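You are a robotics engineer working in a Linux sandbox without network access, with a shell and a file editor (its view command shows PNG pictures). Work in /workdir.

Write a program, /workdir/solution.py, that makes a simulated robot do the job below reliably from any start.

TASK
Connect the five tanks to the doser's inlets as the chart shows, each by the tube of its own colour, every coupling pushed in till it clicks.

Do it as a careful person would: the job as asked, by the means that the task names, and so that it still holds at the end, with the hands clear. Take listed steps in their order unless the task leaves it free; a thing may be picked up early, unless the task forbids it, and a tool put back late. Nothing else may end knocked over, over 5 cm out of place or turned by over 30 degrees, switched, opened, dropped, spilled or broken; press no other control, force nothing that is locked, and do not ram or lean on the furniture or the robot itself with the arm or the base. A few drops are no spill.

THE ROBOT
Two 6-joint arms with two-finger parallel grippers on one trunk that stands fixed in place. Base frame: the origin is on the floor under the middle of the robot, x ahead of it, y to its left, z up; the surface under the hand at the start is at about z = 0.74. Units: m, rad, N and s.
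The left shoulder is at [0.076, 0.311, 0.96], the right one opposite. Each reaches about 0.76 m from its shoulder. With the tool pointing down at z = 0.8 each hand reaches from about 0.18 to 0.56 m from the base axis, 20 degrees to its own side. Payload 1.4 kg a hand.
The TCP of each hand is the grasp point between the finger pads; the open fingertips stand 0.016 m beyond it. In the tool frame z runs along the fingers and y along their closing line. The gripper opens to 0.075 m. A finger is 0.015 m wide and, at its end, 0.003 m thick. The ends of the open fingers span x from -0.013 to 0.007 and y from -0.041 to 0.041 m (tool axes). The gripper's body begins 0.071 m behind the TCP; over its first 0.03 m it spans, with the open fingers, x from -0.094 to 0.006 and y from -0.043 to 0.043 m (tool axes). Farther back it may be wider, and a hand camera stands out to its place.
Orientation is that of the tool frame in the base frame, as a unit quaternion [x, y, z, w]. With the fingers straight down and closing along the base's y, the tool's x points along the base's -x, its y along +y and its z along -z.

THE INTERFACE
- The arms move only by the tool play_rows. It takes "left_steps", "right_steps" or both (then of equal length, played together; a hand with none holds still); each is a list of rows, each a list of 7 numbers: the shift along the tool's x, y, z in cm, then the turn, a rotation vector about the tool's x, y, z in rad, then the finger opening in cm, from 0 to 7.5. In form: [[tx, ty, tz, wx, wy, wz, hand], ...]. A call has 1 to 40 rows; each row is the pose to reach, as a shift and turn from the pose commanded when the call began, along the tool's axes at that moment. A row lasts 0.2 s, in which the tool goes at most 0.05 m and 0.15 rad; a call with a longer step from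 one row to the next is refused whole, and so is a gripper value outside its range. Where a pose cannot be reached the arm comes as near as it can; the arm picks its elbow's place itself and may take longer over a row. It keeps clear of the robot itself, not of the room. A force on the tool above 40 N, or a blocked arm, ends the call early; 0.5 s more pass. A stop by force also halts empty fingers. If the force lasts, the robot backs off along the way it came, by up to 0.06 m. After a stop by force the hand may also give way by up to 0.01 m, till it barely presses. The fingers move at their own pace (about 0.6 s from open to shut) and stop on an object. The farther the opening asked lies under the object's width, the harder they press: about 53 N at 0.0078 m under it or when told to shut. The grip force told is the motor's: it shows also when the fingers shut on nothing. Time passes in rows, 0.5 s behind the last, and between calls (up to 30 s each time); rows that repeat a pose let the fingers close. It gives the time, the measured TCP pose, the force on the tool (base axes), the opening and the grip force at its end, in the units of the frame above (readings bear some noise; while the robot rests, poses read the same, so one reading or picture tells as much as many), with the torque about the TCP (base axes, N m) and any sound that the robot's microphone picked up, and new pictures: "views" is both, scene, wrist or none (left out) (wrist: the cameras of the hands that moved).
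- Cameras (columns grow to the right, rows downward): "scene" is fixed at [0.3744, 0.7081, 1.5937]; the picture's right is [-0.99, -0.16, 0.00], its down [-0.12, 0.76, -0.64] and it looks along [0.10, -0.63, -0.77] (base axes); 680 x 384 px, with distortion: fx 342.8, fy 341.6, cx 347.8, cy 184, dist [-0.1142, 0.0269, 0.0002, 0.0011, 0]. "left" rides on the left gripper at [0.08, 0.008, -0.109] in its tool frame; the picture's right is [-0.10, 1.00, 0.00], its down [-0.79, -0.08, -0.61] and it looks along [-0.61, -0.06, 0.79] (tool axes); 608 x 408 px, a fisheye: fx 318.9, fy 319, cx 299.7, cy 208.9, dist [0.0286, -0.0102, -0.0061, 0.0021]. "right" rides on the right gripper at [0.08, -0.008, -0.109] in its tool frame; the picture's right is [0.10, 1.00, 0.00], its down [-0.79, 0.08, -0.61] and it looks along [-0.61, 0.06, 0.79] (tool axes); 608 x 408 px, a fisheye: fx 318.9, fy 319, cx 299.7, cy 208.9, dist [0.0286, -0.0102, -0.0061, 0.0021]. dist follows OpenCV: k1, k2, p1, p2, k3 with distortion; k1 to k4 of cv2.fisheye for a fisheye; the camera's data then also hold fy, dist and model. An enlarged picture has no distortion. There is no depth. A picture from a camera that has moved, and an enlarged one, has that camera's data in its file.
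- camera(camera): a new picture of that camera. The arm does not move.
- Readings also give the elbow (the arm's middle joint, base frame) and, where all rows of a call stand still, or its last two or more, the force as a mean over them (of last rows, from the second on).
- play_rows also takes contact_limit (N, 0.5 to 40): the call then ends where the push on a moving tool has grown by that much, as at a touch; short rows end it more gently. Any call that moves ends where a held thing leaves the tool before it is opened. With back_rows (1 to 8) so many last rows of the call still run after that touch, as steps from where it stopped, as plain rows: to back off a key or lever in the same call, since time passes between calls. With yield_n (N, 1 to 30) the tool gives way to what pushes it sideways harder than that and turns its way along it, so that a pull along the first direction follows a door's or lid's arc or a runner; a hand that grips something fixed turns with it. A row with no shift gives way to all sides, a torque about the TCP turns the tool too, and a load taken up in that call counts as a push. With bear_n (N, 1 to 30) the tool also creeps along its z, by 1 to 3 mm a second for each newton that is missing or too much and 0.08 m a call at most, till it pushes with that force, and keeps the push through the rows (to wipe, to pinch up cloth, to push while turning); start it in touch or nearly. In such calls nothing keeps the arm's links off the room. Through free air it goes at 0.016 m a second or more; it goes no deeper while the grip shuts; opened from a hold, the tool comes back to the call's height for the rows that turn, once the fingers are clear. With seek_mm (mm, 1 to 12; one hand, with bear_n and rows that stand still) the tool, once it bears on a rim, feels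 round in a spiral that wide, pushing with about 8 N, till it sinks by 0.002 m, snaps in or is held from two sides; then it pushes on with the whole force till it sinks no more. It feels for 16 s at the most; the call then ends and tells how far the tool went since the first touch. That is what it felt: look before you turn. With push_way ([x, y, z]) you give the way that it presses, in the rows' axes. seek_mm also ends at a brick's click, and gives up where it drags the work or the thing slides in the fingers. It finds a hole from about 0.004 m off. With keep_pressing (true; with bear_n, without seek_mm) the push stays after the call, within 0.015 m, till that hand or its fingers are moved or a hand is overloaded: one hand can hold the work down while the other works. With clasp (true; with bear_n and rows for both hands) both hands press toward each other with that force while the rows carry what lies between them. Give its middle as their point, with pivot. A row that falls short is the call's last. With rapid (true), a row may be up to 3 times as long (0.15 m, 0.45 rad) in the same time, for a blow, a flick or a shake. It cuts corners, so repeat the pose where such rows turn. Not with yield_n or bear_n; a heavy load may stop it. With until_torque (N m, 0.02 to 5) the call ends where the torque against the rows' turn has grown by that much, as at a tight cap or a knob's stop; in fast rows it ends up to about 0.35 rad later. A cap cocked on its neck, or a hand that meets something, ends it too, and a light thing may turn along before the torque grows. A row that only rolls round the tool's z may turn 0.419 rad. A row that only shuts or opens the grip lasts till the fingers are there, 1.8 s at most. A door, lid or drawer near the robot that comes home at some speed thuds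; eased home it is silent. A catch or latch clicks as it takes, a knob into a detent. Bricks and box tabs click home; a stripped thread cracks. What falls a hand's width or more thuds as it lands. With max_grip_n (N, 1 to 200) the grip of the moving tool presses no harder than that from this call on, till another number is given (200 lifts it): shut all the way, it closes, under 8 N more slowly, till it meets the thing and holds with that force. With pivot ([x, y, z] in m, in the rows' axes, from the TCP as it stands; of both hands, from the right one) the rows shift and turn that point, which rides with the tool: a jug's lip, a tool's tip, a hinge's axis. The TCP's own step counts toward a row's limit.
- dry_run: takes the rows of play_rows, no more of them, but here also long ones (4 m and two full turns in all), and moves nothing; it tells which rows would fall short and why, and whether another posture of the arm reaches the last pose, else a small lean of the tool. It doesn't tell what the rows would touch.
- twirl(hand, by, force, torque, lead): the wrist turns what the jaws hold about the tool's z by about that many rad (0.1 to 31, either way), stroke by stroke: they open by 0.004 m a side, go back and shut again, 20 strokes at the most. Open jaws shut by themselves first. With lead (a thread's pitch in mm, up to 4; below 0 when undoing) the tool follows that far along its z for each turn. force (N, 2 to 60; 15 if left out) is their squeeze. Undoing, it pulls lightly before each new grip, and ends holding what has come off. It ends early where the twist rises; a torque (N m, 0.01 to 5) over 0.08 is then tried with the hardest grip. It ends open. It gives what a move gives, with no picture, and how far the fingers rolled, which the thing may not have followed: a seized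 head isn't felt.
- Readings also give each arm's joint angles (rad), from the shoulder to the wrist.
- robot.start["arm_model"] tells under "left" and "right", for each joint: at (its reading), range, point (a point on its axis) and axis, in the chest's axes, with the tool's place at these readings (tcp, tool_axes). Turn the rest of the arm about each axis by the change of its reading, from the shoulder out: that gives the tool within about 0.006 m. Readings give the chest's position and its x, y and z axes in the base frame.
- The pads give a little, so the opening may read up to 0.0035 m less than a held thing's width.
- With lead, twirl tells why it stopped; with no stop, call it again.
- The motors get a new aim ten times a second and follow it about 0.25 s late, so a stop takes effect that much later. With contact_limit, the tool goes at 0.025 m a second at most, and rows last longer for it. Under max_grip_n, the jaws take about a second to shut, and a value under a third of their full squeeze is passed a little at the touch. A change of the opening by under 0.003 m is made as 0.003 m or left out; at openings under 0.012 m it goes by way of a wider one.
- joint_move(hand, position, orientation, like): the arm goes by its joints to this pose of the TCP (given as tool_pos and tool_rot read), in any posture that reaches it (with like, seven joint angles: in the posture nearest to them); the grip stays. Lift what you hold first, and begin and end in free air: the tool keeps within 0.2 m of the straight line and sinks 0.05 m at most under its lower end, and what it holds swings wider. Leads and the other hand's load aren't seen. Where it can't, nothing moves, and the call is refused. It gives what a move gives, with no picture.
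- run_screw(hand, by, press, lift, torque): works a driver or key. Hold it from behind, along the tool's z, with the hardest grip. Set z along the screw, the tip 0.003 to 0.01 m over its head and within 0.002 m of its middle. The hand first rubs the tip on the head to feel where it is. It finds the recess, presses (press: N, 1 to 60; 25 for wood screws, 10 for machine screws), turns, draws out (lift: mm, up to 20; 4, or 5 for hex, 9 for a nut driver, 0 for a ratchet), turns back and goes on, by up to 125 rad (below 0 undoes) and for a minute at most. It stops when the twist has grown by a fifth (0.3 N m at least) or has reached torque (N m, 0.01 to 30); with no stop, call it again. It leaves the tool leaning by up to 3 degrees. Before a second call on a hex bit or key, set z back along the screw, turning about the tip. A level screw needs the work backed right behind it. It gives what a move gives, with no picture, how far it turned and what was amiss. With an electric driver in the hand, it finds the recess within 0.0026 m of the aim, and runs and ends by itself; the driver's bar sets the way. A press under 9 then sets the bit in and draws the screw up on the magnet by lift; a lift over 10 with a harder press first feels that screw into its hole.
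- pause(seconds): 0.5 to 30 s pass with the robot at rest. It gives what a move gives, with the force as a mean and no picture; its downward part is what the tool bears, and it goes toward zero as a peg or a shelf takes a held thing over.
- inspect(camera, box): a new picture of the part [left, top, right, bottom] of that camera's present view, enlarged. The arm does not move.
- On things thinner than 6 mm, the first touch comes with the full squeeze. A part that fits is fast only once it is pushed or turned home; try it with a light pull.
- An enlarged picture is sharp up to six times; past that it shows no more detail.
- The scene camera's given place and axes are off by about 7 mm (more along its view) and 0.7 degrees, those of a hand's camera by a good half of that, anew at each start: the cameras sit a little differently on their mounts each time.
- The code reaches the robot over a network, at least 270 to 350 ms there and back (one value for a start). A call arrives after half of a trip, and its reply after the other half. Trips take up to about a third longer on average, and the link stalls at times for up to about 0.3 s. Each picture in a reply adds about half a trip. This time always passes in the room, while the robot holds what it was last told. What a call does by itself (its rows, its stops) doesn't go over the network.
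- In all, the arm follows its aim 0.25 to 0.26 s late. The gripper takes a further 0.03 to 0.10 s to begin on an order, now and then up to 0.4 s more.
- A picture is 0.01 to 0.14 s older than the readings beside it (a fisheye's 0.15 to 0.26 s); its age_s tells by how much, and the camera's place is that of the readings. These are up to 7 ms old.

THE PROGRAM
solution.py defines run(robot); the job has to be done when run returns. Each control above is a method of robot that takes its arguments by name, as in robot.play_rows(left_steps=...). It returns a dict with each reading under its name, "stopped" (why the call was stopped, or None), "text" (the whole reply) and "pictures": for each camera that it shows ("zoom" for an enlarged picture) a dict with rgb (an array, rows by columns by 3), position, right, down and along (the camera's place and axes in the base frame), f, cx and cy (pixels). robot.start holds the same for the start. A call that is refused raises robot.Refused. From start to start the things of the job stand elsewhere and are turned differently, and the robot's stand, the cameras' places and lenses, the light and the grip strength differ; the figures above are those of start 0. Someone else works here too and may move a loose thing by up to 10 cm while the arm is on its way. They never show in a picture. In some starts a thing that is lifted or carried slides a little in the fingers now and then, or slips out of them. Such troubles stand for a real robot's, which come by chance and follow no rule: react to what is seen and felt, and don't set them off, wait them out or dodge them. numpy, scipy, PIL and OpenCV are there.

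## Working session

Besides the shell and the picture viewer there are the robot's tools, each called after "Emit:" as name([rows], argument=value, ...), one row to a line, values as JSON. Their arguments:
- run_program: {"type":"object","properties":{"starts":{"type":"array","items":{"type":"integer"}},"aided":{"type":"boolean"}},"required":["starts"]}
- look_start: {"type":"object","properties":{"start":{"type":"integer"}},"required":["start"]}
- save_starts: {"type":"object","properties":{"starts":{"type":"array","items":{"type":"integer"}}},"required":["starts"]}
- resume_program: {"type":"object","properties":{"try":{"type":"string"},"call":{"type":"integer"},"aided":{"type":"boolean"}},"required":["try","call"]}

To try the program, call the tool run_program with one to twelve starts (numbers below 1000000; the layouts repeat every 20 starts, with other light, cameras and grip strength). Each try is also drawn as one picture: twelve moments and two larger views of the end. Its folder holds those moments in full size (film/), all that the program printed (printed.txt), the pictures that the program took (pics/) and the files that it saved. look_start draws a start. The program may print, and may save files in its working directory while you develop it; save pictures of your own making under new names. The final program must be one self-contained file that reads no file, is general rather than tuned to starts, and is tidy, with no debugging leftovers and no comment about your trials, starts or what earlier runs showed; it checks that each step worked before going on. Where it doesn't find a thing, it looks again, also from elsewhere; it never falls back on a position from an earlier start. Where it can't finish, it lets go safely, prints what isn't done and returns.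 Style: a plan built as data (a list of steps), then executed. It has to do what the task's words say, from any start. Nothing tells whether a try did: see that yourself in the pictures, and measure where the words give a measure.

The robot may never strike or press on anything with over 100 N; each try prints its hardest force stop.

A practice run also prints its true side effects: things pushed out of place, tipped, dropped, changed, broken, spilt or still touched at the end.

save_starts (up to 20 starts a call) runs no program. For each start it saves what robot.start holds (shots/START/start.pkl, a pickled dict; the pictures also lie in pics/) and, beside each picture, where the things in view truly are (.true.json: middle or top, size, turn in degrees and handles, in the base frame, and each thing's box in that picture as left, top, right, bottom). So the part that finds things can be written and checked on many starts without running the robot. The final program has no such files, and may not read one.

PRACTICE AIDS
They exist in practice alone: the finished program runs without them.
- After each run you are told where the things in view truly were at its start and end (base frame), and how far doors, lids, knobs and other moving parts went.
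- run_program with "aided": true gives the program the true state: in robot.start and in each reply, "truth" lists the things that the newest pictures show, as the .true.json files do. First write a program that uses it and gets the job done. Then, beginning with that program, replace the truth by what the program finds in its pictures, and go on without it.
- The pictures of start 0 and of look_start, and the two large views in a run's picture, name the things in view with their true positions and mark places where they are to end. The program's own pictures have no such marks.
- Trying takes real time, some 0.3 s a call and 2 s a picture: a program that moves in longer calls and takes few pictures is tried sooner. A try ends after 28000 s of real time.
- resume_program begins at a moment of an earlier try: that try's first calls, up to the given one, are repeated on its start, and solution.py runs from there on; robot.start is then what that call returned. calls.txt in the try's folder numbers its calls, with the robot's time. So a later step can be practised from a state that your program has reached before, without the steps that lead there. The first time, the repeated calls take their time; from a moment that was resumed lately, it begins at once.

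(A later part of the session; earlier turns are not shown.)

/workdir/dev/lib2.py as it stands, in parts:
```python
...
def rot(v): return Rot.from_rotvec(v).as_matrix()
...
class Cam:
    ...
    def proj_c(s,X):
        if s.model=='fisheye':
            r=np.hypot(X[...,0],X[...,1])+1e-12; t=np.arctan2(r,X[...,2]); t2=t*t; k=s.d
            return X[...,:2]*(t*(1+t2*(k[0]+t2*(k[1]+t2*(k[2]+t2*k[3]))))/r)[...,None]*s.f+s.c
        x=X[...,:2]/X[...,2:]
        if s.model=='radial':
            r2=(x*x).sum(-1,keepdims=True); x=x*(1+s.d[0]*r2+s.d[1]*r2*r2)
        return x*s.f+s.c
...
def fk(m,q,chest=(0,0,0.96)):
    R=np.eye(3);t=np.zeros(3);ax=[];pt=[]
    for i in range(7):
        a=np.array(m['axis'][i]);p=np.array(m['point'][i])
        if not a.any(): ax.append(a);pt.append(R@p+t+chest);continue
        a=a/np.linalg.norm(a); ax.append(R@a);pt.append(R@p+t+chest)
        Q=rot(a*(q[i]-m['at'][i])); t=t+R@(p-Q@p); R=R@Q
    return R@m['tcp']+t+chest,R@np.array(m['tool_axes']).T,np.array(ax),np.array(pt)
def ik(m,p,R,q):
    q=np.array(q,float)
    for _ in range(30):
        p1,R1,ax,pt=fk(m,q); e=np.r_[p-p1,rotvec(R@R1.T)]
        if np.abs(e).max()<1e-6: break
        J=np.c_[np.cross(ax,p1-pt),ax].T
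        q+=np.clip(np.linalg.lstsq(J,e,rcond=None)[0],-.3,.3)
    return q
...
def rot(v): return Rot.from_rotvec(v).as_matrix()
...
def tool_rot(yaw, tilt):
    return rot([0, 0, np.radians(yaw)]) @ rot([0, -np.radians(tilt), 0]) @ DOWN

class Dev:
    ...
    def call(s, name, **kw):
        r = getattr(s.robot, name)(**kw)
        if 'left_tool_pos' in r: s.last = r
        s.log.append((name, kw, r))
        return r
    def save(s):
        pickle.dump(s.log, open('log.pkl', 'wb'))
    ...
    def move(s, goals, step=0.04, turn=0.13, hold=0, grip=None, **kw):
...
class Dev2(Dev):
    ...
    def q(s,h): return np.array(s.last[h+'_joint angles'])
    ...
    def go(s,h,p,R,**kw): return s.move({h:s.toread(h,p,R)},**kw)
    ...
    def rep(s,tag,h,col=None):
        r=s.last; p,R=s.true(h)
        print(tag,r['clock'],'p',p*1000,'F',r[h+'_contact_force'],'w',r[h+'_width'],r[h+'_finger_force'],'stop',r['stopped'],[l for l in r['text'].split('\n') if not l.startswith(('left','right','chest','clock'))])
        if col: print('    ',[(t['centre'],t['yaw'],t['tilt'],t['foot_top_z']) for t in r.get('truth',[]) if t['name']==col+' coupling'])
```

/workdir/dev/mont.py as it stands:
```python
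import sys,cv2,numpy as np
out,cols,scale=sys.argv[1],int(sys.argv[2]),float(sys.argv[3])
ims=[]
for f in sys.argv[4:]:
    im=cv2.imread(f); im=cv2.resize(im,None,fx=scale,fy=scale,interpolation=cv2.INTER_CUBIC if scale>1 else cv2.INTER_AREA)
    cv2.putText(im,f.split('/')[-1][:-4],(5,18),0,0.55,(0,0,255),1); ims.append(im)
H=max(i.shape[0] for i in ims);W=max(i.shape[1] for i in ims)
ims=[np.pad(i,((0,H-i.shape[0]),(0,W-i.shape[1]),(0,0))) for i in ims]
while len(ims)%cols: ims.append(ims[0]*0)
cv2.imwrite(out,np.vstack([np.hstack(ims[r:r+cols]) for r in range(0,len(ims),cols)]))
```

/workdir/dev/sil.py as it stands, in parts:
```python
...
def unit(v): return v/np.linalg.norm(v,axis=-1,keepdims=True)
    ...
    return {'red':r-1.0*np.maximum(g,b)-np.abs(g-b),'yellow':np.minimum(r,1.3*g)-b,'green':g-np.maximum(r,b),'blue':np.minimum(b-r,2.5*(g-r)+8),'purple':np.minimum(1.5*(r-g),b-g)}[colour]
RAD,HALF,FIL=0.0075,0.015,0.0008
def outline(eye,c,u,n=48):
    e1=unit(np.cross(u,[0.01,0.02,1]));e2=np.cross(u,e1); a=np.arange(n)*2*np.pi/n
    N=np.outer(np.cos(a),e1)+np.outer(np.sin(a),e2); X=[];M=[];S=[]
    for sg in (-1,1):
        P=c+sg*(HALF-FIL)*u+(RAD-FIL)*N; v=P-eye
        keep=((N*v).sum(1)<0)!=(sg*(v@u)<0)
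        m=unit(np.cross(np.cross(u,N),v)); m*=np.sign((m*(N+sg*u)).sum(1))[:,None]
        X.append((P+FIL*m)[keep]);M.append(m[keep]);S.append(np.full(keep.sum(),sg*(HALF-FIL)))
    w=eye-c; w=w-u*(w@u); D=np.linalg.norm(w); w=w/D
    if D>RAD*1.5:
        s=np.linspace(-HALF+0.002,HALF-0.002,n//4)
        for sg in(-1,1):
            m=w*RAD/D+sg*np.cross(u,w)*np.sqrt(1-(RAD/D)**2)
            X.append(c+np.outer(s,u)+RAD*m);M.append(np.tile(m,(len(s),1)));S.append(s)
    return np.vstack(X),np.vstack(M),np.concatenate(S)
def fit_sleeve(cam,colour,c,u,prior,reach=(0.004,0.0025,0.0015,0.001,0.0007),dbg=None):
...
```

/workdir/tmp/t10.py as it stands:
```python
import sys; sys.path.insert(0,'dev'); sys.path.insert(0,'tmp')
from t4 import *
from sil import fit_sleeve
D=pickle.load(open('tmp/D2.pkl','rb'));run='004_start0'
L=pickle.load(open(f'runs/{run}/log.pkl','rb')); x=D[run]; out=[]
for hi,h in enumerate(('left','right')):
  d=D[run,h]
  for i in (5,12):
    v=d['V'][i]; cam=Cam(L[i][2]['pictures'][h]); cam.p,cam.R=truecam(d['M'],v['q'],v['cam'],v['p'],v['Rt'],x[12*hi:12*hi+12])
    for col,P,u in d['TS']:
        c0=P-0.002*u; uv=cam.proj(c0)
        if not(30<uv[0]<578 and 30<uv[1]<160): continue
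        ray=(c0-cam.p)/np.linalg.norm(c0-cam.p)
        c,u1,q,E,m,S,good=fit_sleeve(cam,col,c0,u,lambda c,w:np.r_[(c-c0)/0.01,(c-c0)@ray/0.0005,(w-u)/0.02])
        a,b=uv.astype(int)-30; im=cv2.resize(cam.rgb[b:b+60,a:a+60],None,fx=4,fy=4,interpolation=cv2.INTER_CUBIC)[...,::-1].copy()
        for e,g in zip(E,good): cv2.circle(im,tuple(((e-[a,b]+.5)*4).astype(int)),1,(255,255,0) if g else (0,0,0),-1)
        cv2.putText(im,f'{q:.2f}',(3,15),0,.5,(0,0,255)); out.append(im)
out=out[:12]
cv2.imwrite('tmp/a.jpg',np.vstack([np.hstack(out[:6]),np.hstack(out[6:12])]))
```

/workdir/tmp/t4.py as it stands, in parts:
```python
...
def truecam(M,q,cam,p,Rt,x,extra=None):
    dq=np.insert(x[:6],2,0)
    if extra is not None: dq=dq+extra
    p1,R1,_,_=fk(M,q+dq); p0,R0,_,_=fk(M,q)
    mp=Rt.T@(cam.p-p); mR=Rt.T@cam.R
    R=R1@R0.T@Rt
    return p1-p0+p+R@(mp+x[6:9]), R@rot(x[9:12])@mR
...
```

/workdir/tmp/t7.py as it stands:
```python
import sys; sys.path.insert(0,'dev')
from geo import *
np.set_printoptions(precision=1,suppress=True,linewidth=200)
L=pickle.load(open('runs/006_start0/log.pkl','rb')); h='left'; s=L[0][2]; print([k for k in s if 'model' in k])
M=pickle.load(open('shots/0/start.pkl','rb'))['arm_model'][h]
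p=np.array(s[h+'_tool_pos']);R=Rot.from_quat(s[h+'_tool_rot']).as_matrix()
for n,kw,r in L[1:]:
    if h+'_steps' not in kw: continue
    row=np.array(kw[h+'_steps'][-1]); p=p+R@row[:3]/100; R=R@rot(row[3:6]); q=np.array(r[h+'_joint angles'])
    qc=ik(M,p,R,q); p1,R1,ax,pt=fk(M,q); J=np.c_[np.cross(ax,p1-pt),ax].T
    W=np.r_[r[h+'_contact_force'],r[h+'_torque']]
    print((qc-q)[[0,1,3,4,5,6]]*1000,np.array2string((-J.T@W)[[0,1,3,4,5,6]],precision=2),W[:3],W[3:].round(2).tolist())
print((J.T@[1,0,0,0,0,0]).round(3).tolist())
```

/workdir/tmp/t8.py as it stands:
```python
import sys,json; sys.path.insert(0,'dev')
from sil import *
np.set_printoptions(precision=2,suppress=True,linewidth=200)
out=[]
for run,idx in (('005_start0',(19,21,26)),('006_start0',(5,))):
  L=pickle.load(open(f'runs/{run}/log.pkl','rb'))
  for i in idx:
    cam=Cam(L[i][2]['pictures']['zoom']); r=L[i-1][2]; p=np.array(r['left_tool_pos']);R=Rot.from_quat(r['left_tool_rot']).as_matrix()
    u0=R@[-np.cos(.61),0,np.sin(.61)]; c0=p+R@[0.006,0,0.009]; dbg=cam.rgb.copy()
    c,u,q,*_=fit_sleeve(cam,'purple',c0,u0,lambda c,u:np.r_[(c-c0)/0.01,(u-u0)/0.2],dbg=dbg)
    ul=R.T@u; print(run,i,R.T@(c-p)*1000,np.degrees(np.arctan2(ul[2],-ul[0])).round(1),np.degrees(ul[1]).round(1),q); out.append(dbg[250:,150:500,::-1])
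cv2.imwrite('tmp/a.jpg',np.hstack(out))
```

View /workdir/tmp/a.jpg

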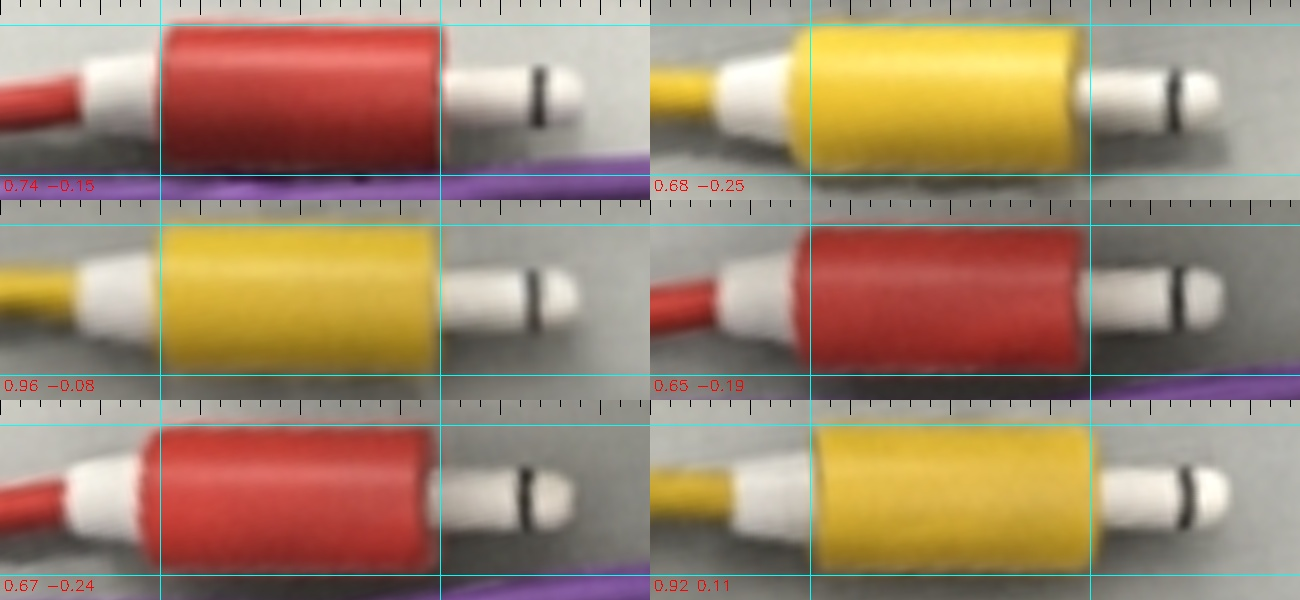

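```bash
cd /workdir; python3 - <<'EOF'
s=open('dev/sil.py').read()
s=s.replace("RAD,HALF,FIL=0.0075,0.015,0.0008","RAD,HALF,FIL=0.0075,0.014,0.0008")
s=s.replace("    return np.vstack(X),np.vstack(M),np.concatenate(S)","""    X,M,S=np.vstack(X),np.vstack(M),np.concatenate(S)
    ray=unit(X-eye); far=np.linalg.norm(X-eye,axis=1); keep=np.ones(len(X),bool)
    for s,r in ((.015,.0035),(.018,.0035),(.022,.0035),(.026,.0035),(-.015,.005),(-.018,.0048),(-.022,.0042),(-.026,.004),(-.031,.004)):
        v=c+s*u-eye; t=ray@v; keep&=~((np.linalg.norm(v-t[:,None]*ray,axis=1)<r)&(t<far+0.001))
    return X[keep],M[keep],S[keep]""")
open('dev/sil.py','w').write(s)
EOF
sed -i 's/c0=P-0.002\*u/c0=P-0.003*u/' tmp/t9.py tmp/t10.py; sed -i 's/cv2.imwrite.*//' tmp/t8.py; python3 tmp/t8.py; time python3 tmp/t9.py 2>&1 | tail -12
```

```text
005_start0 19 [-1.29  1.11 19.28] 35.4 0.3 0.7258064516129032
005_start0 21 [-1.56  1.38 19.63] 35.4 0.3 0.7096774193548387
005_start0 26 [-0.52  1.34 19.11] 35.1 0.4 0.6935483870967742
006_start0 5 [-0.46  1.5  19.18] 35.2 0.3 0.7258064516129032
004_start0 22 [0.09 0.38] 
 [[ 504.5   214.89    0.03  790.33   51.99]
 [ 504.49 -115.21   -0.14  789.84   50.05]]
004_start5 16 [0.06 0.19] 
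 [[454.6  315.14  -0.1  790.47  52.16]
 [454.39 -14.92  -0.03 790.3   50.06]]
004_start13 22 [0.1  0.34] 
 [[ 503.69  215.13   -0.27  790.6    51.79]
 [ 505.85 -113.74   -0.01  789.13   50.48]]
real	0m14.026s
user	0m18.049s
sys	0m0.904s
```

```bash
cd /workdir; cat > tmp/t12.py <<'EOF'
import sys; sys.path.insert(0,'dev'); sys.path.insert(0,'tmp')
from t4 import *
np.set_printoptions(precision=2,suppress=True,linewidth=200)
B=pickle.load(open('tmp/B.pkl','rb'))
G={'004_start0':(.505,.215),'004_start5':(.455,.315),'004_start13':(.505,.215)}
def grav(M,q):
    p,R,ax,pt=fk(M,q); ms=[(1.2,pt[3],1),(1.0,(pt[3]+pt[4])/2,3),(0.5,pt[4],3),(0.4,pt[5],4),(0.9,p+R@[-0.044,0,-0.11],6)]
    return np.array([sum(m*np.cross(c-pt[j],[0,0,-9.8])@ax[j] for m,c,k in ms if k>=j) for j in range(7)])
for run in G:
  for hi in range(2):
    obs=[o for o in B[run] if o['h']==hi and len(o['U'])]
    for o in obs:
        K=o['K']; S=np.c_[np.full(len(K),G[run][0]),G[run][1]-0.33*K[:,0]+(2-K[:,1])*(0.052-0.002*K[:,0]),np.full(len(K),.79)]
        o['P']=np.vstack([o['X'],S]); o['g']=grav(o['M'],o['v']['q']); o['s']=np.clip((o['v']['q']-o['qprev'])/0.02,-1,1)
    for name,pr in (('off',[1e-6,1e-6]),('off+sag',[.03,1e-6]),('off+bl',[1e-6,.01]),('all',[.03,.01])):
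        def f(x):
            out=[]
            for o in obs:
                v=o['v']; p,R=truecam(o['M'],v['q'],v['cam'],v['p'],v['Rt'],x[:12],np.insert(x[12:18],2,0)*o['g']-np.insert(x[18:24],2,0)*o['s'])
                out.append((o['cam'].proj_c((o['P']-p)@R)-o['U']).ravel())
            return np.r_[np.concatenate(out),x/np.r_[[.04]*6+[.004]*3+[.007]*3,[pr[0]]*6,[pr[1]]*6]*0.5]
        s=least_squares(f,np.zeros(24),loss='soft_l1',f_scale=0.7,x_scale=0.01,max_nfev=12); x=s.x
        print(run[4:],hi,name.ljust(8),np.percentile(np.abs(s.fun[:-24]),[50,90]),'dq',np.degrees(x[:6]).round(1),'mt',(x[6:9]*1000).round(1),np.degrees(x[9:12]).round(1),*(('sag',np.degrees(x[13:18]).round(1),'bl',np.degrees(x[18:])) if name=='all' else ()))
print(obs[3]['g'],obs[12]['g'],obs[-4]['g'])
EOF
time python3 tmp/t12.py
```

```text
start0 0 off      [1.31 3.48] dq [ 0.2 -0.3 -0.5 -0.5 -0.3 -0.1] mt [  2.7  -0.8 -13.3] [ 0.3 -0.2  0.1]
start0 0 off+sag  [0.5  1.32] dq [-0.4 -3.2  2.7 -3.  -0.9 -0.9] mt [ -0.   -1.8 -10.5] [ 0.1 -0.2  0.1]
start0 0 off+bl   [1.28 3.12] dq [ 0.2 -0.3 -0.5 -0.5 -0.3 -0.1] mt [  2.4  -0.9 -13.7] [ 0.2 -0.2  0.1]
start0 0 all      [0.44 1.45] dq [-0.4 -2.8  2.6 -3.1 -0.9 -0.7] mt [  0.4  -1.1 -11.9] [ 0.1 -0.1  0.3] sag [ 0.1 -0.  -0.   0.5  0. ] bl [-0.02 -0.01  0.02  0.03  0.07  0.04]
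start0 1 off      [0.8  1.96] dq [-0.  -0.3  1.1 -2.2 -0.6  2.8] mt [  1.8  -3.3 -17.2] [-0.5 -0.3  0.1]
start0 1 off+sag  [0.62 1.63] dq [-0.4 -0.9  0.3 -2.2 -0.5  1.3] mt [  4.8   1.1 -18.2] [-0.5 -0.6  1.2]
start0 1 off+bl   [0.65 2.06] dq [-0.  -0.4  1.2 -2.3 -0.5  2.7] mt [  2.1  -3.1 -17. ] [-0.5 -0.3  0.1]
start0 1 all      [0.52 1.5 ] dq [-0.3 -0.8  0.4 -2.2 -0.4  1.3] mt [  4.2   1.  -19.2] [-0.6 -0.5  1.3] sag [ 0.1  0.2 -0.8 -0.1 -0. ] bl [ 0.03 -0.01  0.02  0.06 -0.05 -0.02]
start5 0 off      [1.28 3.23] dq [ 0.2 -0.5  0.8 -2.6  0.1 -1.4] mt [-0.5  5.9 -2. ] [ 0.4 -0.1  1.3]
start5 0 off+sag  [0.71 2.28] dq [ 0.3 -4.8  3.8 -4.   0.5 -2.4] mt [-2.4  2.9  4.6] [0.6 0.  0.2]
start5 0 off+bl   [1.13 3.57] dq [ 0.3 -0.5  0.8 -2.6  0.2 -1.3] mt [-0.6  6.1 -1.7] [ 0.4 -0.1  1.2]
start5 0 all      [0.64 2.23] dq [ 0.3 -5.1  4.2 -4.   0.5 -2.6] mt [-2.5  2.6  5.6] [ 0.5  0.1 -0.1] sag [ 0.2 -0.1  0.2  2.4  0. ] bl [-0.09  0.04  0.02  0.01 -0.04 -0.13]
start5 1 off      [0.72 1.96] dq [-0.9  0.7 -0.4  0.9  0.2  0.7] mt [-1.6  6.3 -5.1] [ 0.6 -0.  -0.1]
start5 1 off+sag  [0.69 2.1 ] dq [-0.6  1.2 -1.3  1.2  0.3  0.9] mt [-1.   4.1 -4.4] [ 0.3 -0.2 -0.1]
start5 1 off+bl   [0.39 1.33] dq [-0.7  0.4 -0.3  0.7  0.3  0.9] mt [-1.   4.8 -2.5] [ 0.5 -0.1 -0.1]
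start5 1 all      [0.38 1.22] dq [-0.3  1.  -1.2  0.9  0.4  1.2] mt [-0.4  2.1 -2.5] [ 0.3 -0.1 -0.1] sag [-0.   0.1  0.2 -2.1  0. ] bl [0.25 0.   0.01 0.04 0.18 0.05]
start13 0 off      [1.23 3.92] dq [-0.2  0.3  0.6  0.7  0.6 -0.3] mt [-2.5 -1.4  2.2] [-0.2  0.2  0.3]
start13 0 off+sag  [0.75 3.02] dq [ 0.  -1.  -0.5  1.5  0.8 -0.5] mt [-0.7 -0.3  7.5] [-0.2  0.7  0. ]
start13 0 off+bl   [0.8  2.64] dq [-0.1  0.2  0.4  0.6  0.7 -0.3] mt [-0.4 -1.3  2.2] [-0.4  0.3  0.3]
start13 0 all      [0.52 1.9 ] dq [ 0.2  1.6 -2.1  2.2  1.1 -0.2] mt [ 2.1 -0.9  2.4] [-0.3  0.1 -0. ] sag [-0.1  0.1  0.7 -0.5 -0. ] bl [0.31 0.03 0.01 0.01 0.18 0.16]
start13 1 off      [1.41 3.83] dq [-1.5  1.6 -1.1  2.2 -1.4 -3.2] mt [-0.5  4.6  0.2] [ 0.4  0.8 -1.5]
start13 1 off+sag  [1.05 3.16] dq [-0.5  0.3 -2.   2.5 -1.5 -3.8] mt [-0.3  2.8 10.4] [0.5 0.6 0. ]
start13 1 off+bl   [0.94 2.36] dq [-0.9  1.7 -1.8  2.7 -0.9 -4.7] mt [0.8 5.7 3.5] [0.  0.6 0.6]
start13 1 all      [0.63 2.13] dq [-0.4  1.6 -2.7  2.8 -1.1 -3.9] mt [0.3 1.4 7.6] [0.  0.6 0.2] sag [-0.   0.1  1.2 -1.2 -0. ] bl [0.31 0.06 0.04 0.09 0.2  0.12]
[ 0.    5.74  0.    6.03  0.45 -0.05  0.  ] [ 0.    7.76  0.    5.16  1.05 -0.03  0.  ] [ 0.    7.21  0.    5.45  0.15 -0.07  0.  ]
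real	0m47.609s
user	1m1.907s
sys	0m0.046s
```

```bash
cd /workdir; cat > tmp/t13.py <<'EOF'
import sys; sys.path.insert(0,'dev'); sys.path.insert(0,'tmp')
from t4 import *
np.set_printoptions(precision=1,suppress=True,linewidth=220)
B=pickle.load(open('tmp/B.pkl','rb'))
G={'004_start0':(.505,.215),'004_start5':(.455,.315),'004_start13':(.505,.215)}
def grav(M,q):
    p,R,ax,pt=fk(M,q); ms=[(1.2,pt[3],1),(1.0,(pt[3]+pt[4])/2,3),(0.5,pt[4],3),(0.4,pt[5],4),(0.9,p+R@[-0.044,0,-0.11],6)]
    return np.array([sum(m*np.cross(c-pt[j],[0,0,-9.8])@ax[j] for m,c,k in ms if k>=j) for j in range(7)])
J6=[0,1,3,4,5,6]
for run in G:
  for hi in range(2):
    obs=[o for o in B[run] if o['h']==hi and len(o['U'])]
    for o in obs:
        K=o['K']; S=np.c_[np.full(len(K),G[run][0]),G[run][1]-0.33*K[:,0]+(2-K[:,1])*(0.052-0.002*K[:,0]),np.full(len(K),.79)]
        v=o['v'];o['P']=np.vstack([o['X'],S]); g=grav(o['M'],v['q'])[J6]; s=np.clip((v['q']-o['qprev'])/0.02,-1,1)[J6]
        p,R,ax,pt=fk(o['M'],v['q']); ax=ax[J6];pt=pt[J6]; c=v['cam'].p; tw=np.c_[np.cross(ax,c-pt),ax]; Z=np.zeros((3,3)); q=v['q'][J6]
        lk=np.array([pt[2]-pt[1],pt[3]-pt[2],R[:,2]]); lk/=np.linalg.norm(lk,axis=1,keepdims=True)
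        o['T']={'off':(tw,.04),'mt':(np.c_[R.T,Z],.006),'mr':(np.c_[Z,R.T],.007),'sag':((tw*g[:,None])[1:5],.01),'bl':(-tw*s[:,None],.005),
          'base':(np.r_[np.c_[np.eye(3),Z],np.c_[np.cross(np.eye(3),c-pt[0]),np.eye(3)][:2]],.005),'len':(np.c_[lk,Z][:2],.003),'gain':(tw*(q-[0,.4,2,.5,1.6,0])[:,None],.03),
          'sin':(np.r_[tw*np.sin(2*q)[:,None],tw*np.cos(2*q)[:,None]],.02)}
    for names in ('off mt mr bl','off mt mr bl sag','off mt mr bl base','off mt mr bl gain','off mt mr bl len','off mt mr bl sag base len gain','off mt mr bl sag base len gain sin'):
        ks=names.split(); pr=np.concatenate([[obs[0]['T'][k][1]]*len(obs[0]['T'][k][0]) for k in ks]); x=np.zeros(len(pr))
        for it in range(8):
            A=[];b=[]
            for o in obs:
                v=o['v']; T=np.vstack([o['T'][k][0] for k in ks]); e=x[12:]@T[12:]
                p,R=truecam(o['M'],v['q'],v['cam'],v['p'],v['Rt'],x[:12])
                f=lambda e:(o['cam'].proj_c((o['P']-p-e[:3])@(rot(e[3:])@R))-o['U']).ravel()
                r=f(e); A.append(np.array([(f(e+1e-6*d)-r)/1e-6 for d in np.eye(6)]).T@T.T); b.append(r)
            A=np.vstack(A);b=np.concatenate(b); w=(1/0.4)/np.sqrt(1+(b/(1.0 if it>2 else 20))**2)
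            x-=np.linalg.lstsq(np.r_[A*w[:,None],np.diag(1/pr)],np.r_[b*w,x/pr],rcond=None)[0]
        i=0;txt=''
        for k in ks:
            n=len(obs[0]['T'][k][0]); txt+=f' {k}{x[i:i+n]*(1000 if k in("mt","base","len","bl","sag") else 100 if k=="gain" else 57.3)}' if (len(ks)==8 or k==ks[-1]) and k!='sin' else ''; i+=n
        print(run[4:],hi,np.percentile(np.abs(b),[50,90]).round(2).tolist(),txt)
EOF
time python3 tmp/t13.py | tr -s ' '
```

```text
start0 0 [0.7, 1.74] bl[ 0.1 -0.3 0.5 -0.2 1.7 1.5]
start0 0 [0.43, 1.43] sag[ 2.2 -0.6 -0.3 9.8]
start0 0 [0.26, 0.7] base[-10.3 -1.9 4.9 6. -8.3]
start0 0 [0.31, 0.85] gain[1.9 2.3 0.2 0.4 1.4 0. ]
start0 0 [0.48, 1.42] len[-5.6 -4.9]
start0 0 [0.21, 0.65] off[-0.4 -0.8 0.1 -3.2 -1. -0.8] mt[ 0.9 -0.3 -8.2] mr[ 0.1 0.1 -0. ] bl[ 1.9 -0. 0.3 0.4 1.7 0.9] sag[1.5 0.7 5.4 5.6] base[-8.8 -1.7 2.4 5.6 -6.9] len[-1.8 -2. ] gain[ 0.3 0.3 0.9 0.2 0.1 -0.2]
start0 0 [0.19, 0.62] 
start0 1 [0.62, 2.04] bl[ 0.5 -1.5 -0.4 -0.5 -0.6 0.5]
start0 1 [0.49, 1.39] sag[ 2.1 0.8 -10.1 6.8]
start0 1 [0.23, 0.71] base[-11.1 -3.6 5.9 -2.5 -10.6]
start0 1 [0.31, 0.88] gain[2.3 2.3 0.2 0.9 1.9 0.5]
start0 1 [0.5, 1.66] len[ 0.1 -6.5]
start0 1 [0.22, 0.62] off[-0.4 -0.2 0.8 -3.2 -0.8 2.6] mt[ 6.3 -0. -9.1] mr[ 0.1 -0.7 0. ] bl[2.9 0.1 0.1 0.3 1.4 0.6] sag[0.2 1.2 1. 8.4] base[-7. -2.7 3.7 -3.2 -4.6] len[ 2.5 -0.1] gain[ 0.7 1. -0.1 -0.1 0.1 0.1]
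start0 1 [0.18, 0.53] 
start5 0 [0.96, 2.54] bl[-1.3 0.4 0.7 -0.1 -1. -3.5]
start5 0 [0.64, 2.23] sag[ 3.2 -1.2 2.9 31. ]
start5 0 [0.21, 0.55] base[-15.3 0.6 2.1 -5.8 -11.1]
start5 0 [0.32, 1.01] gain[3. 3.4 0.5 0.8 1.5 0.3]
start5 0 [0.76, 2.33] len[-7.3 -6.1]
start5 0 [0.19, 0.51] off[ 0.2 -2.3 0.7 -4. 0.3 -2.8] mt[-0.5 1.6 6.3] mr[0.1 0.2 0. ] bl[ 2.7 0.1 -0.3 -0.4 1.8 0.4] sag[ 3.8 -1.3 6.9 4.2] base[-12.9 0.6 0.3 -5.9 -5.3] len[-0.2 -2.2] gain[ 0.4 -2. 0.9 0.3 0.1 0. ]
start5 0 [0.17, 0.47] 
start5 1 [0.38, 1.41] bl[4.1 0.3 0.6 1.2 2.2 0.8]
start5 1 [0.36, 1.31] sag[ -0.3 0.9 5.5 -25.6]
start5 1 [0.3, 1.06] base[ 5.8 0.6 2.5 -2.4 -2.9]
start5 1 [0.3, 1.16] gain[-0.8 -1.3 -0.4 -0.3 1.2 -0.2]
start5 1 [0.34, 1.38] len[2.7 0.3]
start5 1 [0.27, 1.0] off[-0.4 -1.4 1.4 0.7 0.5 1.4] mt[1.4 2.3 2.8] mr[ 0.1 -0.3 0.1] bl[3.8 0.4 0. 0.5 2.5 0.7] sag[ 1.1 -0.4 12.4 -1.9] base[ 8.4 2.5 1.3 -3.5 -5.5] len[ 2. -0.2] gain[ 1.2 0.1 -0.1 0. -0.7 -0.2]
start5 1 [0.27, 0.75] 
start13 0 [0.71, 2.27] bl[ 5. 0.8 -0.6 -0.5 2.7 2.2]
start13 0 [0.47, 2.0] sag[-1.1 1.3 10.2 -6.6]
start13 0 [0.27, 0.74] base[10.5 -2.4 -3.3 0.6 -9.4]
start13 0 [0.37, 1.1] gain[-2.7 -2. -0.6 -1. -1.8 -0.8]
start13 0 [0.46, 2.1] len[5.8 3.9]
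start13 0 [0.24, 0.7] off[ 0.4 0.8 -0.1 1.9 1.6 0.1] mt[1.1 1.8 0.7] mr[ 0.1 0.1 -0. ] bl[2.6 0.7 0.4 0.6 1.4 0.3] sag[-1.7 3.1 11. 5.8] base[ 13.3 -2.1 -0.4 -0.5 -10.4] len[-1.5 -0.4] gain[ 0.8 3.8 1. 0.8 -0.4 0. ]
start13 0 [0.24, 0.64] 
start13 1 [0.91, 2.3] bl[6.1 2.3 2. 2.4 3. 1.8]
start13 1 [0.62, 2.16] sag[ -0.4 1.3 22.6 -14.4]
start13 1 [0.28, 1.01] base[12.1 -1.2 -0.7 -0.5 -7. ]
start13 1 [0.44, 1.45] gain[-2.7 -2.3 -0.9 -1. -0.4 0.2]
start13 1 [0.79, 2.46] len[3.9 4.1]
start13 1 [0.23, 0.97] off[-0.3 1.1 -0.5 3. -1.3 -3.4] mt[0.7 3.5 5.3] mr[ 0. 0.4 -0.1] bl[3.2 1.2 0.6 1.3 1.7 1.1] sag[-1.1 1.9 3.4 5.3] base[ 9.7 -1.7 -0.3 0. -10.6] len[1.1 2.2] gain[-0.4 0.8 -0.7 -0.7 -0.6 -0.2]
start13 1 [0.24, 0.81] 
real	0m4.915s
user	0m8.099s
sys	0m0.045s
```

```bash
cd /workdir; cat > dev/e5.py <<'EOF'
KP=np.array([80,80,1e9,80,10,10,10.])
def run(robot):
    d = Dev2(robot); h='left'; R=tool_rot(0,37)
    d.grip[h]=0; M=d.M[h]
    def cpl():
        t=[t for t in d.last['truth'] if t['name']=='purple coupling' and t['centre'][1]>0][0]; return np.array(t['centre'])
    d.move({h:d.cmd[h]},hold=1,views='wrist'); d.rep('begin',h,'purple')
    d.go('right',[0.43,-0.02,0.83],tool_rot(75,45),hold=2,views='wrist')
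    for goal in ([0.470,0.111,0.790],[0.475,0.111,0.790],[0.477,0.111,0.790],[0.478,0.111,0.790],[0.478,0.111,0.790],[0.478,0.111,0.790]):
        d.go(h,fk(M,ik(M,*d.cmd[h],d.q(h))+d.off[h])[0]+(goal-cpl()),R,hold=2,views='wrist'); d.rep('aim',h,'purple')
    d.call('inspect', camera='right', box=[230, 110, 370, 250])
    q0=d.q(h); qc=ik(M,*d.cmd[h],q0); p,Rt,ax,pt=fk(M,q0+d.off[h]); tip=cpl()+[0.025,0,0]
    Jv=np.cross(ax,tip-pt).T; Jw=ax.T; J=np.r_[Jv,Jw]
    adv=np.linalg.lstsq(J,[1,0,0,0,0,0],rcond=None)[0]
    for F,s in ((0.7,0.002),(1.5,0.005),(2.5,0.008),(3.5,0.012),(5,0.014),(7,0.016),(9,0.016),(11,0.016),(13,0.016),(16,0.016),(19,0.016),(22,0.016)):
        d.move({h:fk(M,qc+adv*s+Jv.T@[F,0,0]/KP)[:2]},hold=1,views='wrist',turn=0.03); d.rep(f'push {F}',h,'purple')
        if F in (3.5,9): d.call('inspect', camera='right', box=[230, 110, 370, 250])
        if d.last['stopped'] or 'click' in d.last['text']: break
    print(d.last['text'],[k for k in d.last])
    d.call('inspect', camera='right', box=[230, 110, 370, 250])
    d.save()
EOF
cat dev/lib2.py dev/e5.py > solution.py
```

```text
(no output)
```

Emit:
resume_program(try="runs/005_start0", call=25, aided=true)

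```text
start 0: the program ran to its end; ended at 76 s after 22 calls; force stops 0; side effects: purple feed a is still touched; picture: runs/007_start0/film.png
truly, at the start (base frame, m): green tube middle [0.478, -0.095, 0.743]; green coupling middle [0.483, 0.198, 0.747], turned -1.0 degrees; green coupling middle [0.471, -0.388, 0.747], turned -1.0 degrees; yellow tube middle [0.446, 0.011, 0.744]; yellow coupling middle [0.467, 0.302, 0.747], turned -2.0 degrees; yellow coupling middle [0.407, -0.279, 0.747], turned -6.0 degrees; blue tube middle [0.382, -0.088, 0.743]; blue coupling middle [0.33, 0.195, 0.747], turned 24.0 degrees; blue coupling middle [0.388, -0.38, 0.747], turned 3.0 degrees; red tube middle [0.438, -0.001, 0.743]; red coupling middle [0.409, 0.287, 0.747], turned -1.0 degrees; red coupling middle [0.454, -0.287, 0.747], turned -10.0 degrees; purple tube middle [0.382, 0.16, 0.744]; purple coupling middle [0.421, 0.45, 0.747], turned -7.0 degrees; purple coupling middle [0.348, -0.13, 0.747], turned -4.0 degrees
truly, at the end (base frame, m): green tube middle [0.478, -0.095, 0.743]; green coupling middle [0.483, 0.198, 0.747], turned -1.0 degrees; yellow tube middle [0.446, 0.011, 0.744]; yellow coupling middle [0.467, 0.302, 0.747], turned -2.0 degrees; blue tube middle [0.382, -0.088, 0.743]; blue coupling middle [0.33, 0.195, 0.748], turned 23.0 degrees; red tube middle [0.438, -0.001, 0.743]; red coupling middle [0.409, 0.287, 0.747], turned -1.0 degrees; purple tube middle [0.311, -0.032, 0.747]; purple coupling middle [0.488, 0.111, 0.789], turned -91.0 degrees
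801.7] F [-11.1, 0.7, 3.0] w 0.0133 53.3 stop None []
     [([0.488, 0.111, 0.789], -91.0, 92, [0.779, 0.799]), ([0.349, -0.274, 0.748], 38.0, 90, [0.737, 0.758])]
push 9 69.4 p [488.8 113.7 800.8] F [-11.4, 0.4, 1.1] w 0.0133 53.3 stop None []
     [([0.488, 0.111, 0.789], -91.0, 92, [0.779, 0.799]), ([0.348, -0.274, 0.748], 38.0, 90, [0.737, 0.758])]
push 11 71.5 p [490.3 113.9 801.6] F [-13.3, 0.9, 1.1] w 0.0133 53.6 stop None []
     [([0.488, 0.111, 0.789], -91.0, 92, [0.779, 0.799]), ([0.348, -0.274, 0.748], 38.0, 90, [0.737, 0.758])]
push 13 73.1 p [491.3 113.9 802.3] F [-14.7, 0.3, 0.5] w 0.0133 52.8 stop None []
     [([0.488, 0.111, 0.789], -91.0, 92, [0.779, 0.799]), ([0.348, -0.274, 0.748], 38.0, 90, [0.737, 0.758])]
push 16 75.4 p [487.2 114.1 800.5] F [0.3, 0.6, -1.3] w 0.0133 52.9 stop stopped in row 4 (left hand): the arm was blocked; the commanded pose is now the measured one ['stops so far: 1', 'stopped in row 4 (left hand): the arm was blocked; the commanded pose is now the measured one']
     [([0.488, 0.111, 0.789], -91.0, 92, [0.78, 0.799]), ([0.348, -0.274, 0.748], 38.0, 90, [0.737, 0.758])]
clock: 75.4
left_tool_pos: [0.4837, 0.1155, 0.7938]
left_tool_rot: [0.001, 0.955, 0.013, 0.297]
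left_contact_force: [0.3, 0.6, -1.3]
left_torque: [0.06, 0.11, -0.01]
left_width: 0.0133
left_finger_force: 52.9
left_joint angles: [0.476, 0.627, 0.0, 1.847, 0.131, 1.857, 0.396]
left_elbow: [0.2151, 0.2199, 1.174]
right_tool_pos: [0.4289, -0.0262, 0.8316]
right_tool_rot: [-0.574, 0.732, 0.219, 0.296]
right_contact_force: [-0.9, 0.4, -0.3]
right_torque: [-0.01, -0.01, -0.02]
right_width: 0.075
right_finger_force: 0.2
right_joint angles: [0.513, 0.517, 0.0, 1.908, 0.136, 1.063, -0.661]
right_elbow: [0.191, -0.226, 1.1901]
left joints allow a turn about the tool's z of: [2.443, -1.571]
chest position: [0.0, 0.0001, 0.96]
chest axes: [[1.0, 0.0, 0.0], [0.0, 1.0, 0.0], [0.0, 0.0, 1.0]]
stops so far: 1
stopped in row 4 (left hand): the arm was blocked; the commanded pose is now the measured one ['stopped', 'text', 'clock', 'left_tool_pos', 'left_tool_rot', 'left_contact_force', 'left_torque', 'left_width', 'left_finger_force', 'left_joint angles', 'left_elbow', 'right_tool_pos', 'right_tool_rot', 'right_contact_force', 'right_torque', 'right_width', 'right_finger_force', 'right_joint angles', 'right_elbow', "left joints allow a turn about the tool's z of", 'chest position', 'chest axes', 'stops so far', 'stopped in row 4 (left hand)', 'truth', 'pictures']
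```

```bash
cd /workdir/runs/007_start0; grep -v '^\(left\|right\|chest\)' printed.txt | sed 's/, (\[0.3[45].*//' | tr -d '\n' | sed 's/\(aim\|push\)/\n\1/g' | tr -s ' ' | cut -c1-220 | head -12; cd pics; python3 /workdir/dev/mont.py /workdir/tmp/a.jpg 4 0.7 $(ls *zoom.png | tail -4)
```

```text
begin 44.8 p [443.7 116.3 791.6] F [0.0, -0.4, 0.0] w 0.0133 53.0 stop None [] [([0.445, 0.114, 0.78], -90.0, 88, [0.77, 0.789])
aim 49.9 p [464.6 116.7 804.2] F [-0.7, 0.5, -0.2] w 0.0133 52.8 stop None [] [([0.465, 0.114, 0.792], -90.0, 91, [0.783, 0.802])
aim 51.5 p [477.1 111.5 805.5] F [-0.8, 0.7, -0.1] w 0.0133 53.3 stop None [] [([0.479, 0.109, 0.795], -90.0, 92, [0.785, 0.804])
aim 53.2 p [478.1 112.4 803.9] F [-1.0, 0.0, -0.4] w 0.0133 53.1 stop None [] [([0.479, 0.11, 0.792], -90.0, 92, [0.782, 0.802])
aim 54.8 p [478.3 113. 803. ] F [0.7, -0.3, 0.5] w 0.0133 53.0 stop None [] [([0.479, 0.111, 0.791], -90.0, 92, [0.781, 0.801])
aim 56.4 p [476.7 113.9 801.4] F [0.3, 0.0, 0.4] w 0.0133 52.3 stop None [] [([0.478, 0.111, 0.79], -90.0, 92, [0.78, 0.8])
aim 58.0 p [477. 114.1 801.6] F [-0.5, -1.0, 1.1] w 0.0133 52.9 stop None [] [([0.478, 0.111, 0.79], -90.0, 92, [0.78, 0.8])
push 0.7 59.9 p [479.2 113.3 802.7] F [-0.7, -1.2, -0.3] w 0.0133 53.7 stop None [] [([0.481, 0.111, 0.791], -91.0, 93, [0.781, 0.801])
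push 1.5 61.4 p [481. 113.5 800.2] F [-0.9, 0.7, 0.3] w 0.0133 53.1 stop None [] [([0.482, 0.111, 0.789], -91.0, 93, [0.779, 0.799])
push 2.5 62.8 p [482.6 113.6 800.8] F [-3.8, 0.1, 0.2] w 0.0133 53.1 stop None [] [([0.483, 0.111, 0.789], -91.0, 92, [0.779, 0.799])
push 3.5 64.2 p [484.2 113.7 800.7] F [-5.6, 0.8, 1.4] w 0.0133 53.7 stop None [] [([0.484, 0.111, 0.789], -91.0, 92, [0.779, 0.799])
push 5 66.2 p [485.5 113.6 800.8] F [-10.3, 0.0, 1.6] w 0.0133 52.4 stop None [] [([0.485, 0.111, 0.789], -91.0, 92, [0.779, 0.799])
```

View /workdir/tmp/a.jpg

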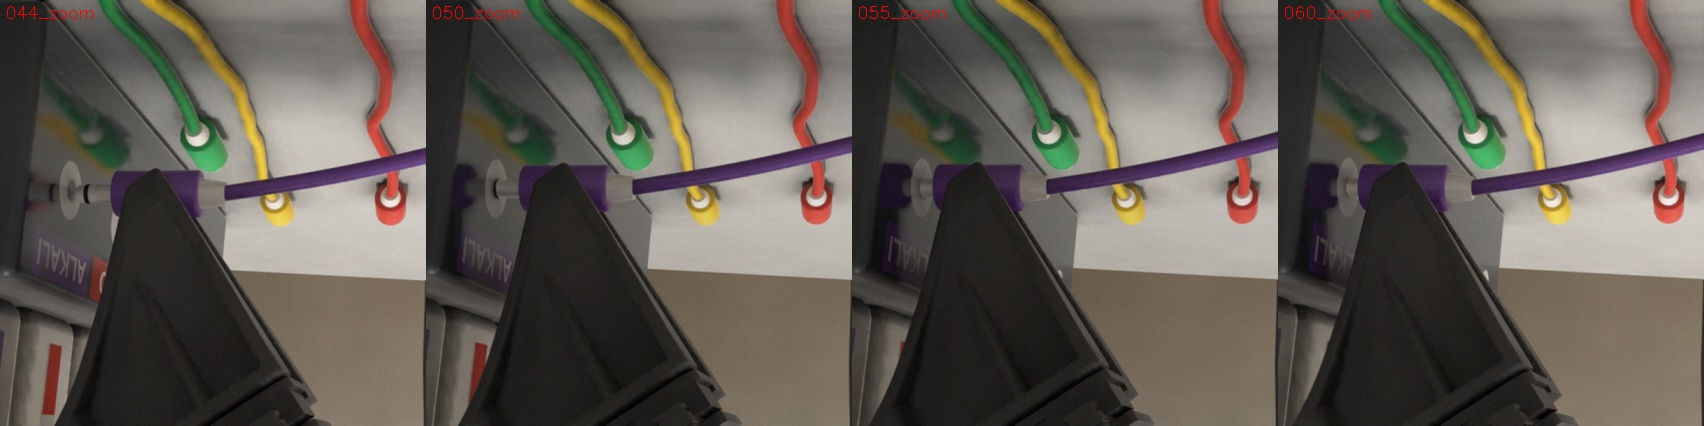

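```bash
cd /workdir; sed -i 's/006_start0/007_start0/' tmp/t7.py; python3 tmp/t7.py | tail -13; cd runs/007_start0;  python3 /workdir/dev/mont.py /workdir/tmp/a.jpg 2 1.4 $(ls pics/*left.png | tail -2 | head -1) $(ls pics/*zoom.png | tail -2 | head -1); ls film
```

```text
[  4.6  21.   11.7 -28.9   1.6  -1.4] [ 0.07  0.19  0.19  0.07 -0.02 -0.01] [0.3 0.  0.4] [0.0, 0.03, 0.01]
[  4.6  21.   11.7 -27.9  -0.4  -1.4] [-0.52  0.44  0.28  0.06  0.18 -0.03] [-0.5 -1.   1.1] [0.0, 0.05, -0.01]
[  0.6  24.8  -0.2 -28.2   2.    1.8] [-0.62 -0.17 -0.13 -0.07  0.18 -0.03] [-0.7 -1.2 -0.3] [0.06, 0.0, 0.01]
[ -1.8  20.1  -9.8 -37.1   8.5   0.9] [ 0.12 -0.12 -0.41 -0.29 -0.03  0.05] [-0.9  0.7  0.3] [0.01, 0.07, -0.01]
[ -5.7  22.9 -18.4 -60.   13.3  -1.9] [-0.64 -0.46 -1.23 -0.73  0.21 -0.02] [-3.8  0.1  0.2] [-0.02, -0.01, 0.02]
[-10.8  26.4 -31.3 -79.4  20.5   3.3] [-0.7  -0.21 -1.57 -1.    0.16  0.03] [-5.6  0.8  1.4] [-0.01, -0.07, 0.0]
[ -15.7   24.7  -38.6 -112.1   29.4    3.7] [-1.89 -0.77 -2.98 -1.85  0.56 -0.  ] [-10.3   0.    1.6] [0.0, -0.06, 0.01]
[ -18.8   19.1  -40.1 -157.    43.7    3.2] [-1.75 -0.38 -3.02 -2.03  0.48  0.05] [-11.1   0.7   3. ] [0.01, 0.01, 0.0]
[ -23.5   13.3  -48.7 -198.1   57.3    3.8] [-1.9  -1.3  -3.67 -2.28  0.61  0.01] [-11.4   0.4   1.1] [0.01, 0.07, 0.03]
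[ -26.2    9.6  -55.4 -237.1   70.8    3.3] [-2.07 -1.61 -4.4  -2.71  0.66  0.07] [-13.3   0.9   1.1] [0.01, 0.07, -0.01]
[ -30.9    5.8  -62.1 -277.1   82.4    4.9] [-2.59 -2.09 -5.   -3.04  0.89  0.04] [-14.7   0.3   0.5] [0.0, 0.15, -0.01]
[ -38.     0.2  -74.1 -357.6  113.8    9.7] [ 0.3  -0.7  -0.5  -0.24 -0.07  0.07] [ 0.3  0.6 -1.3] [0.06, 0.11, -0.01]
[-0.184, -0.149, 0.0, -0.339, -0.201, 0.061, 0.0]
00_42s.png
01_48s.png
02_48s.png
03_55s.png
04_55s.png
05_60s.png
06_60s.png
07_66s.png
08_66s.png
09_72s.png
10_72s.png
11_76s.png
```

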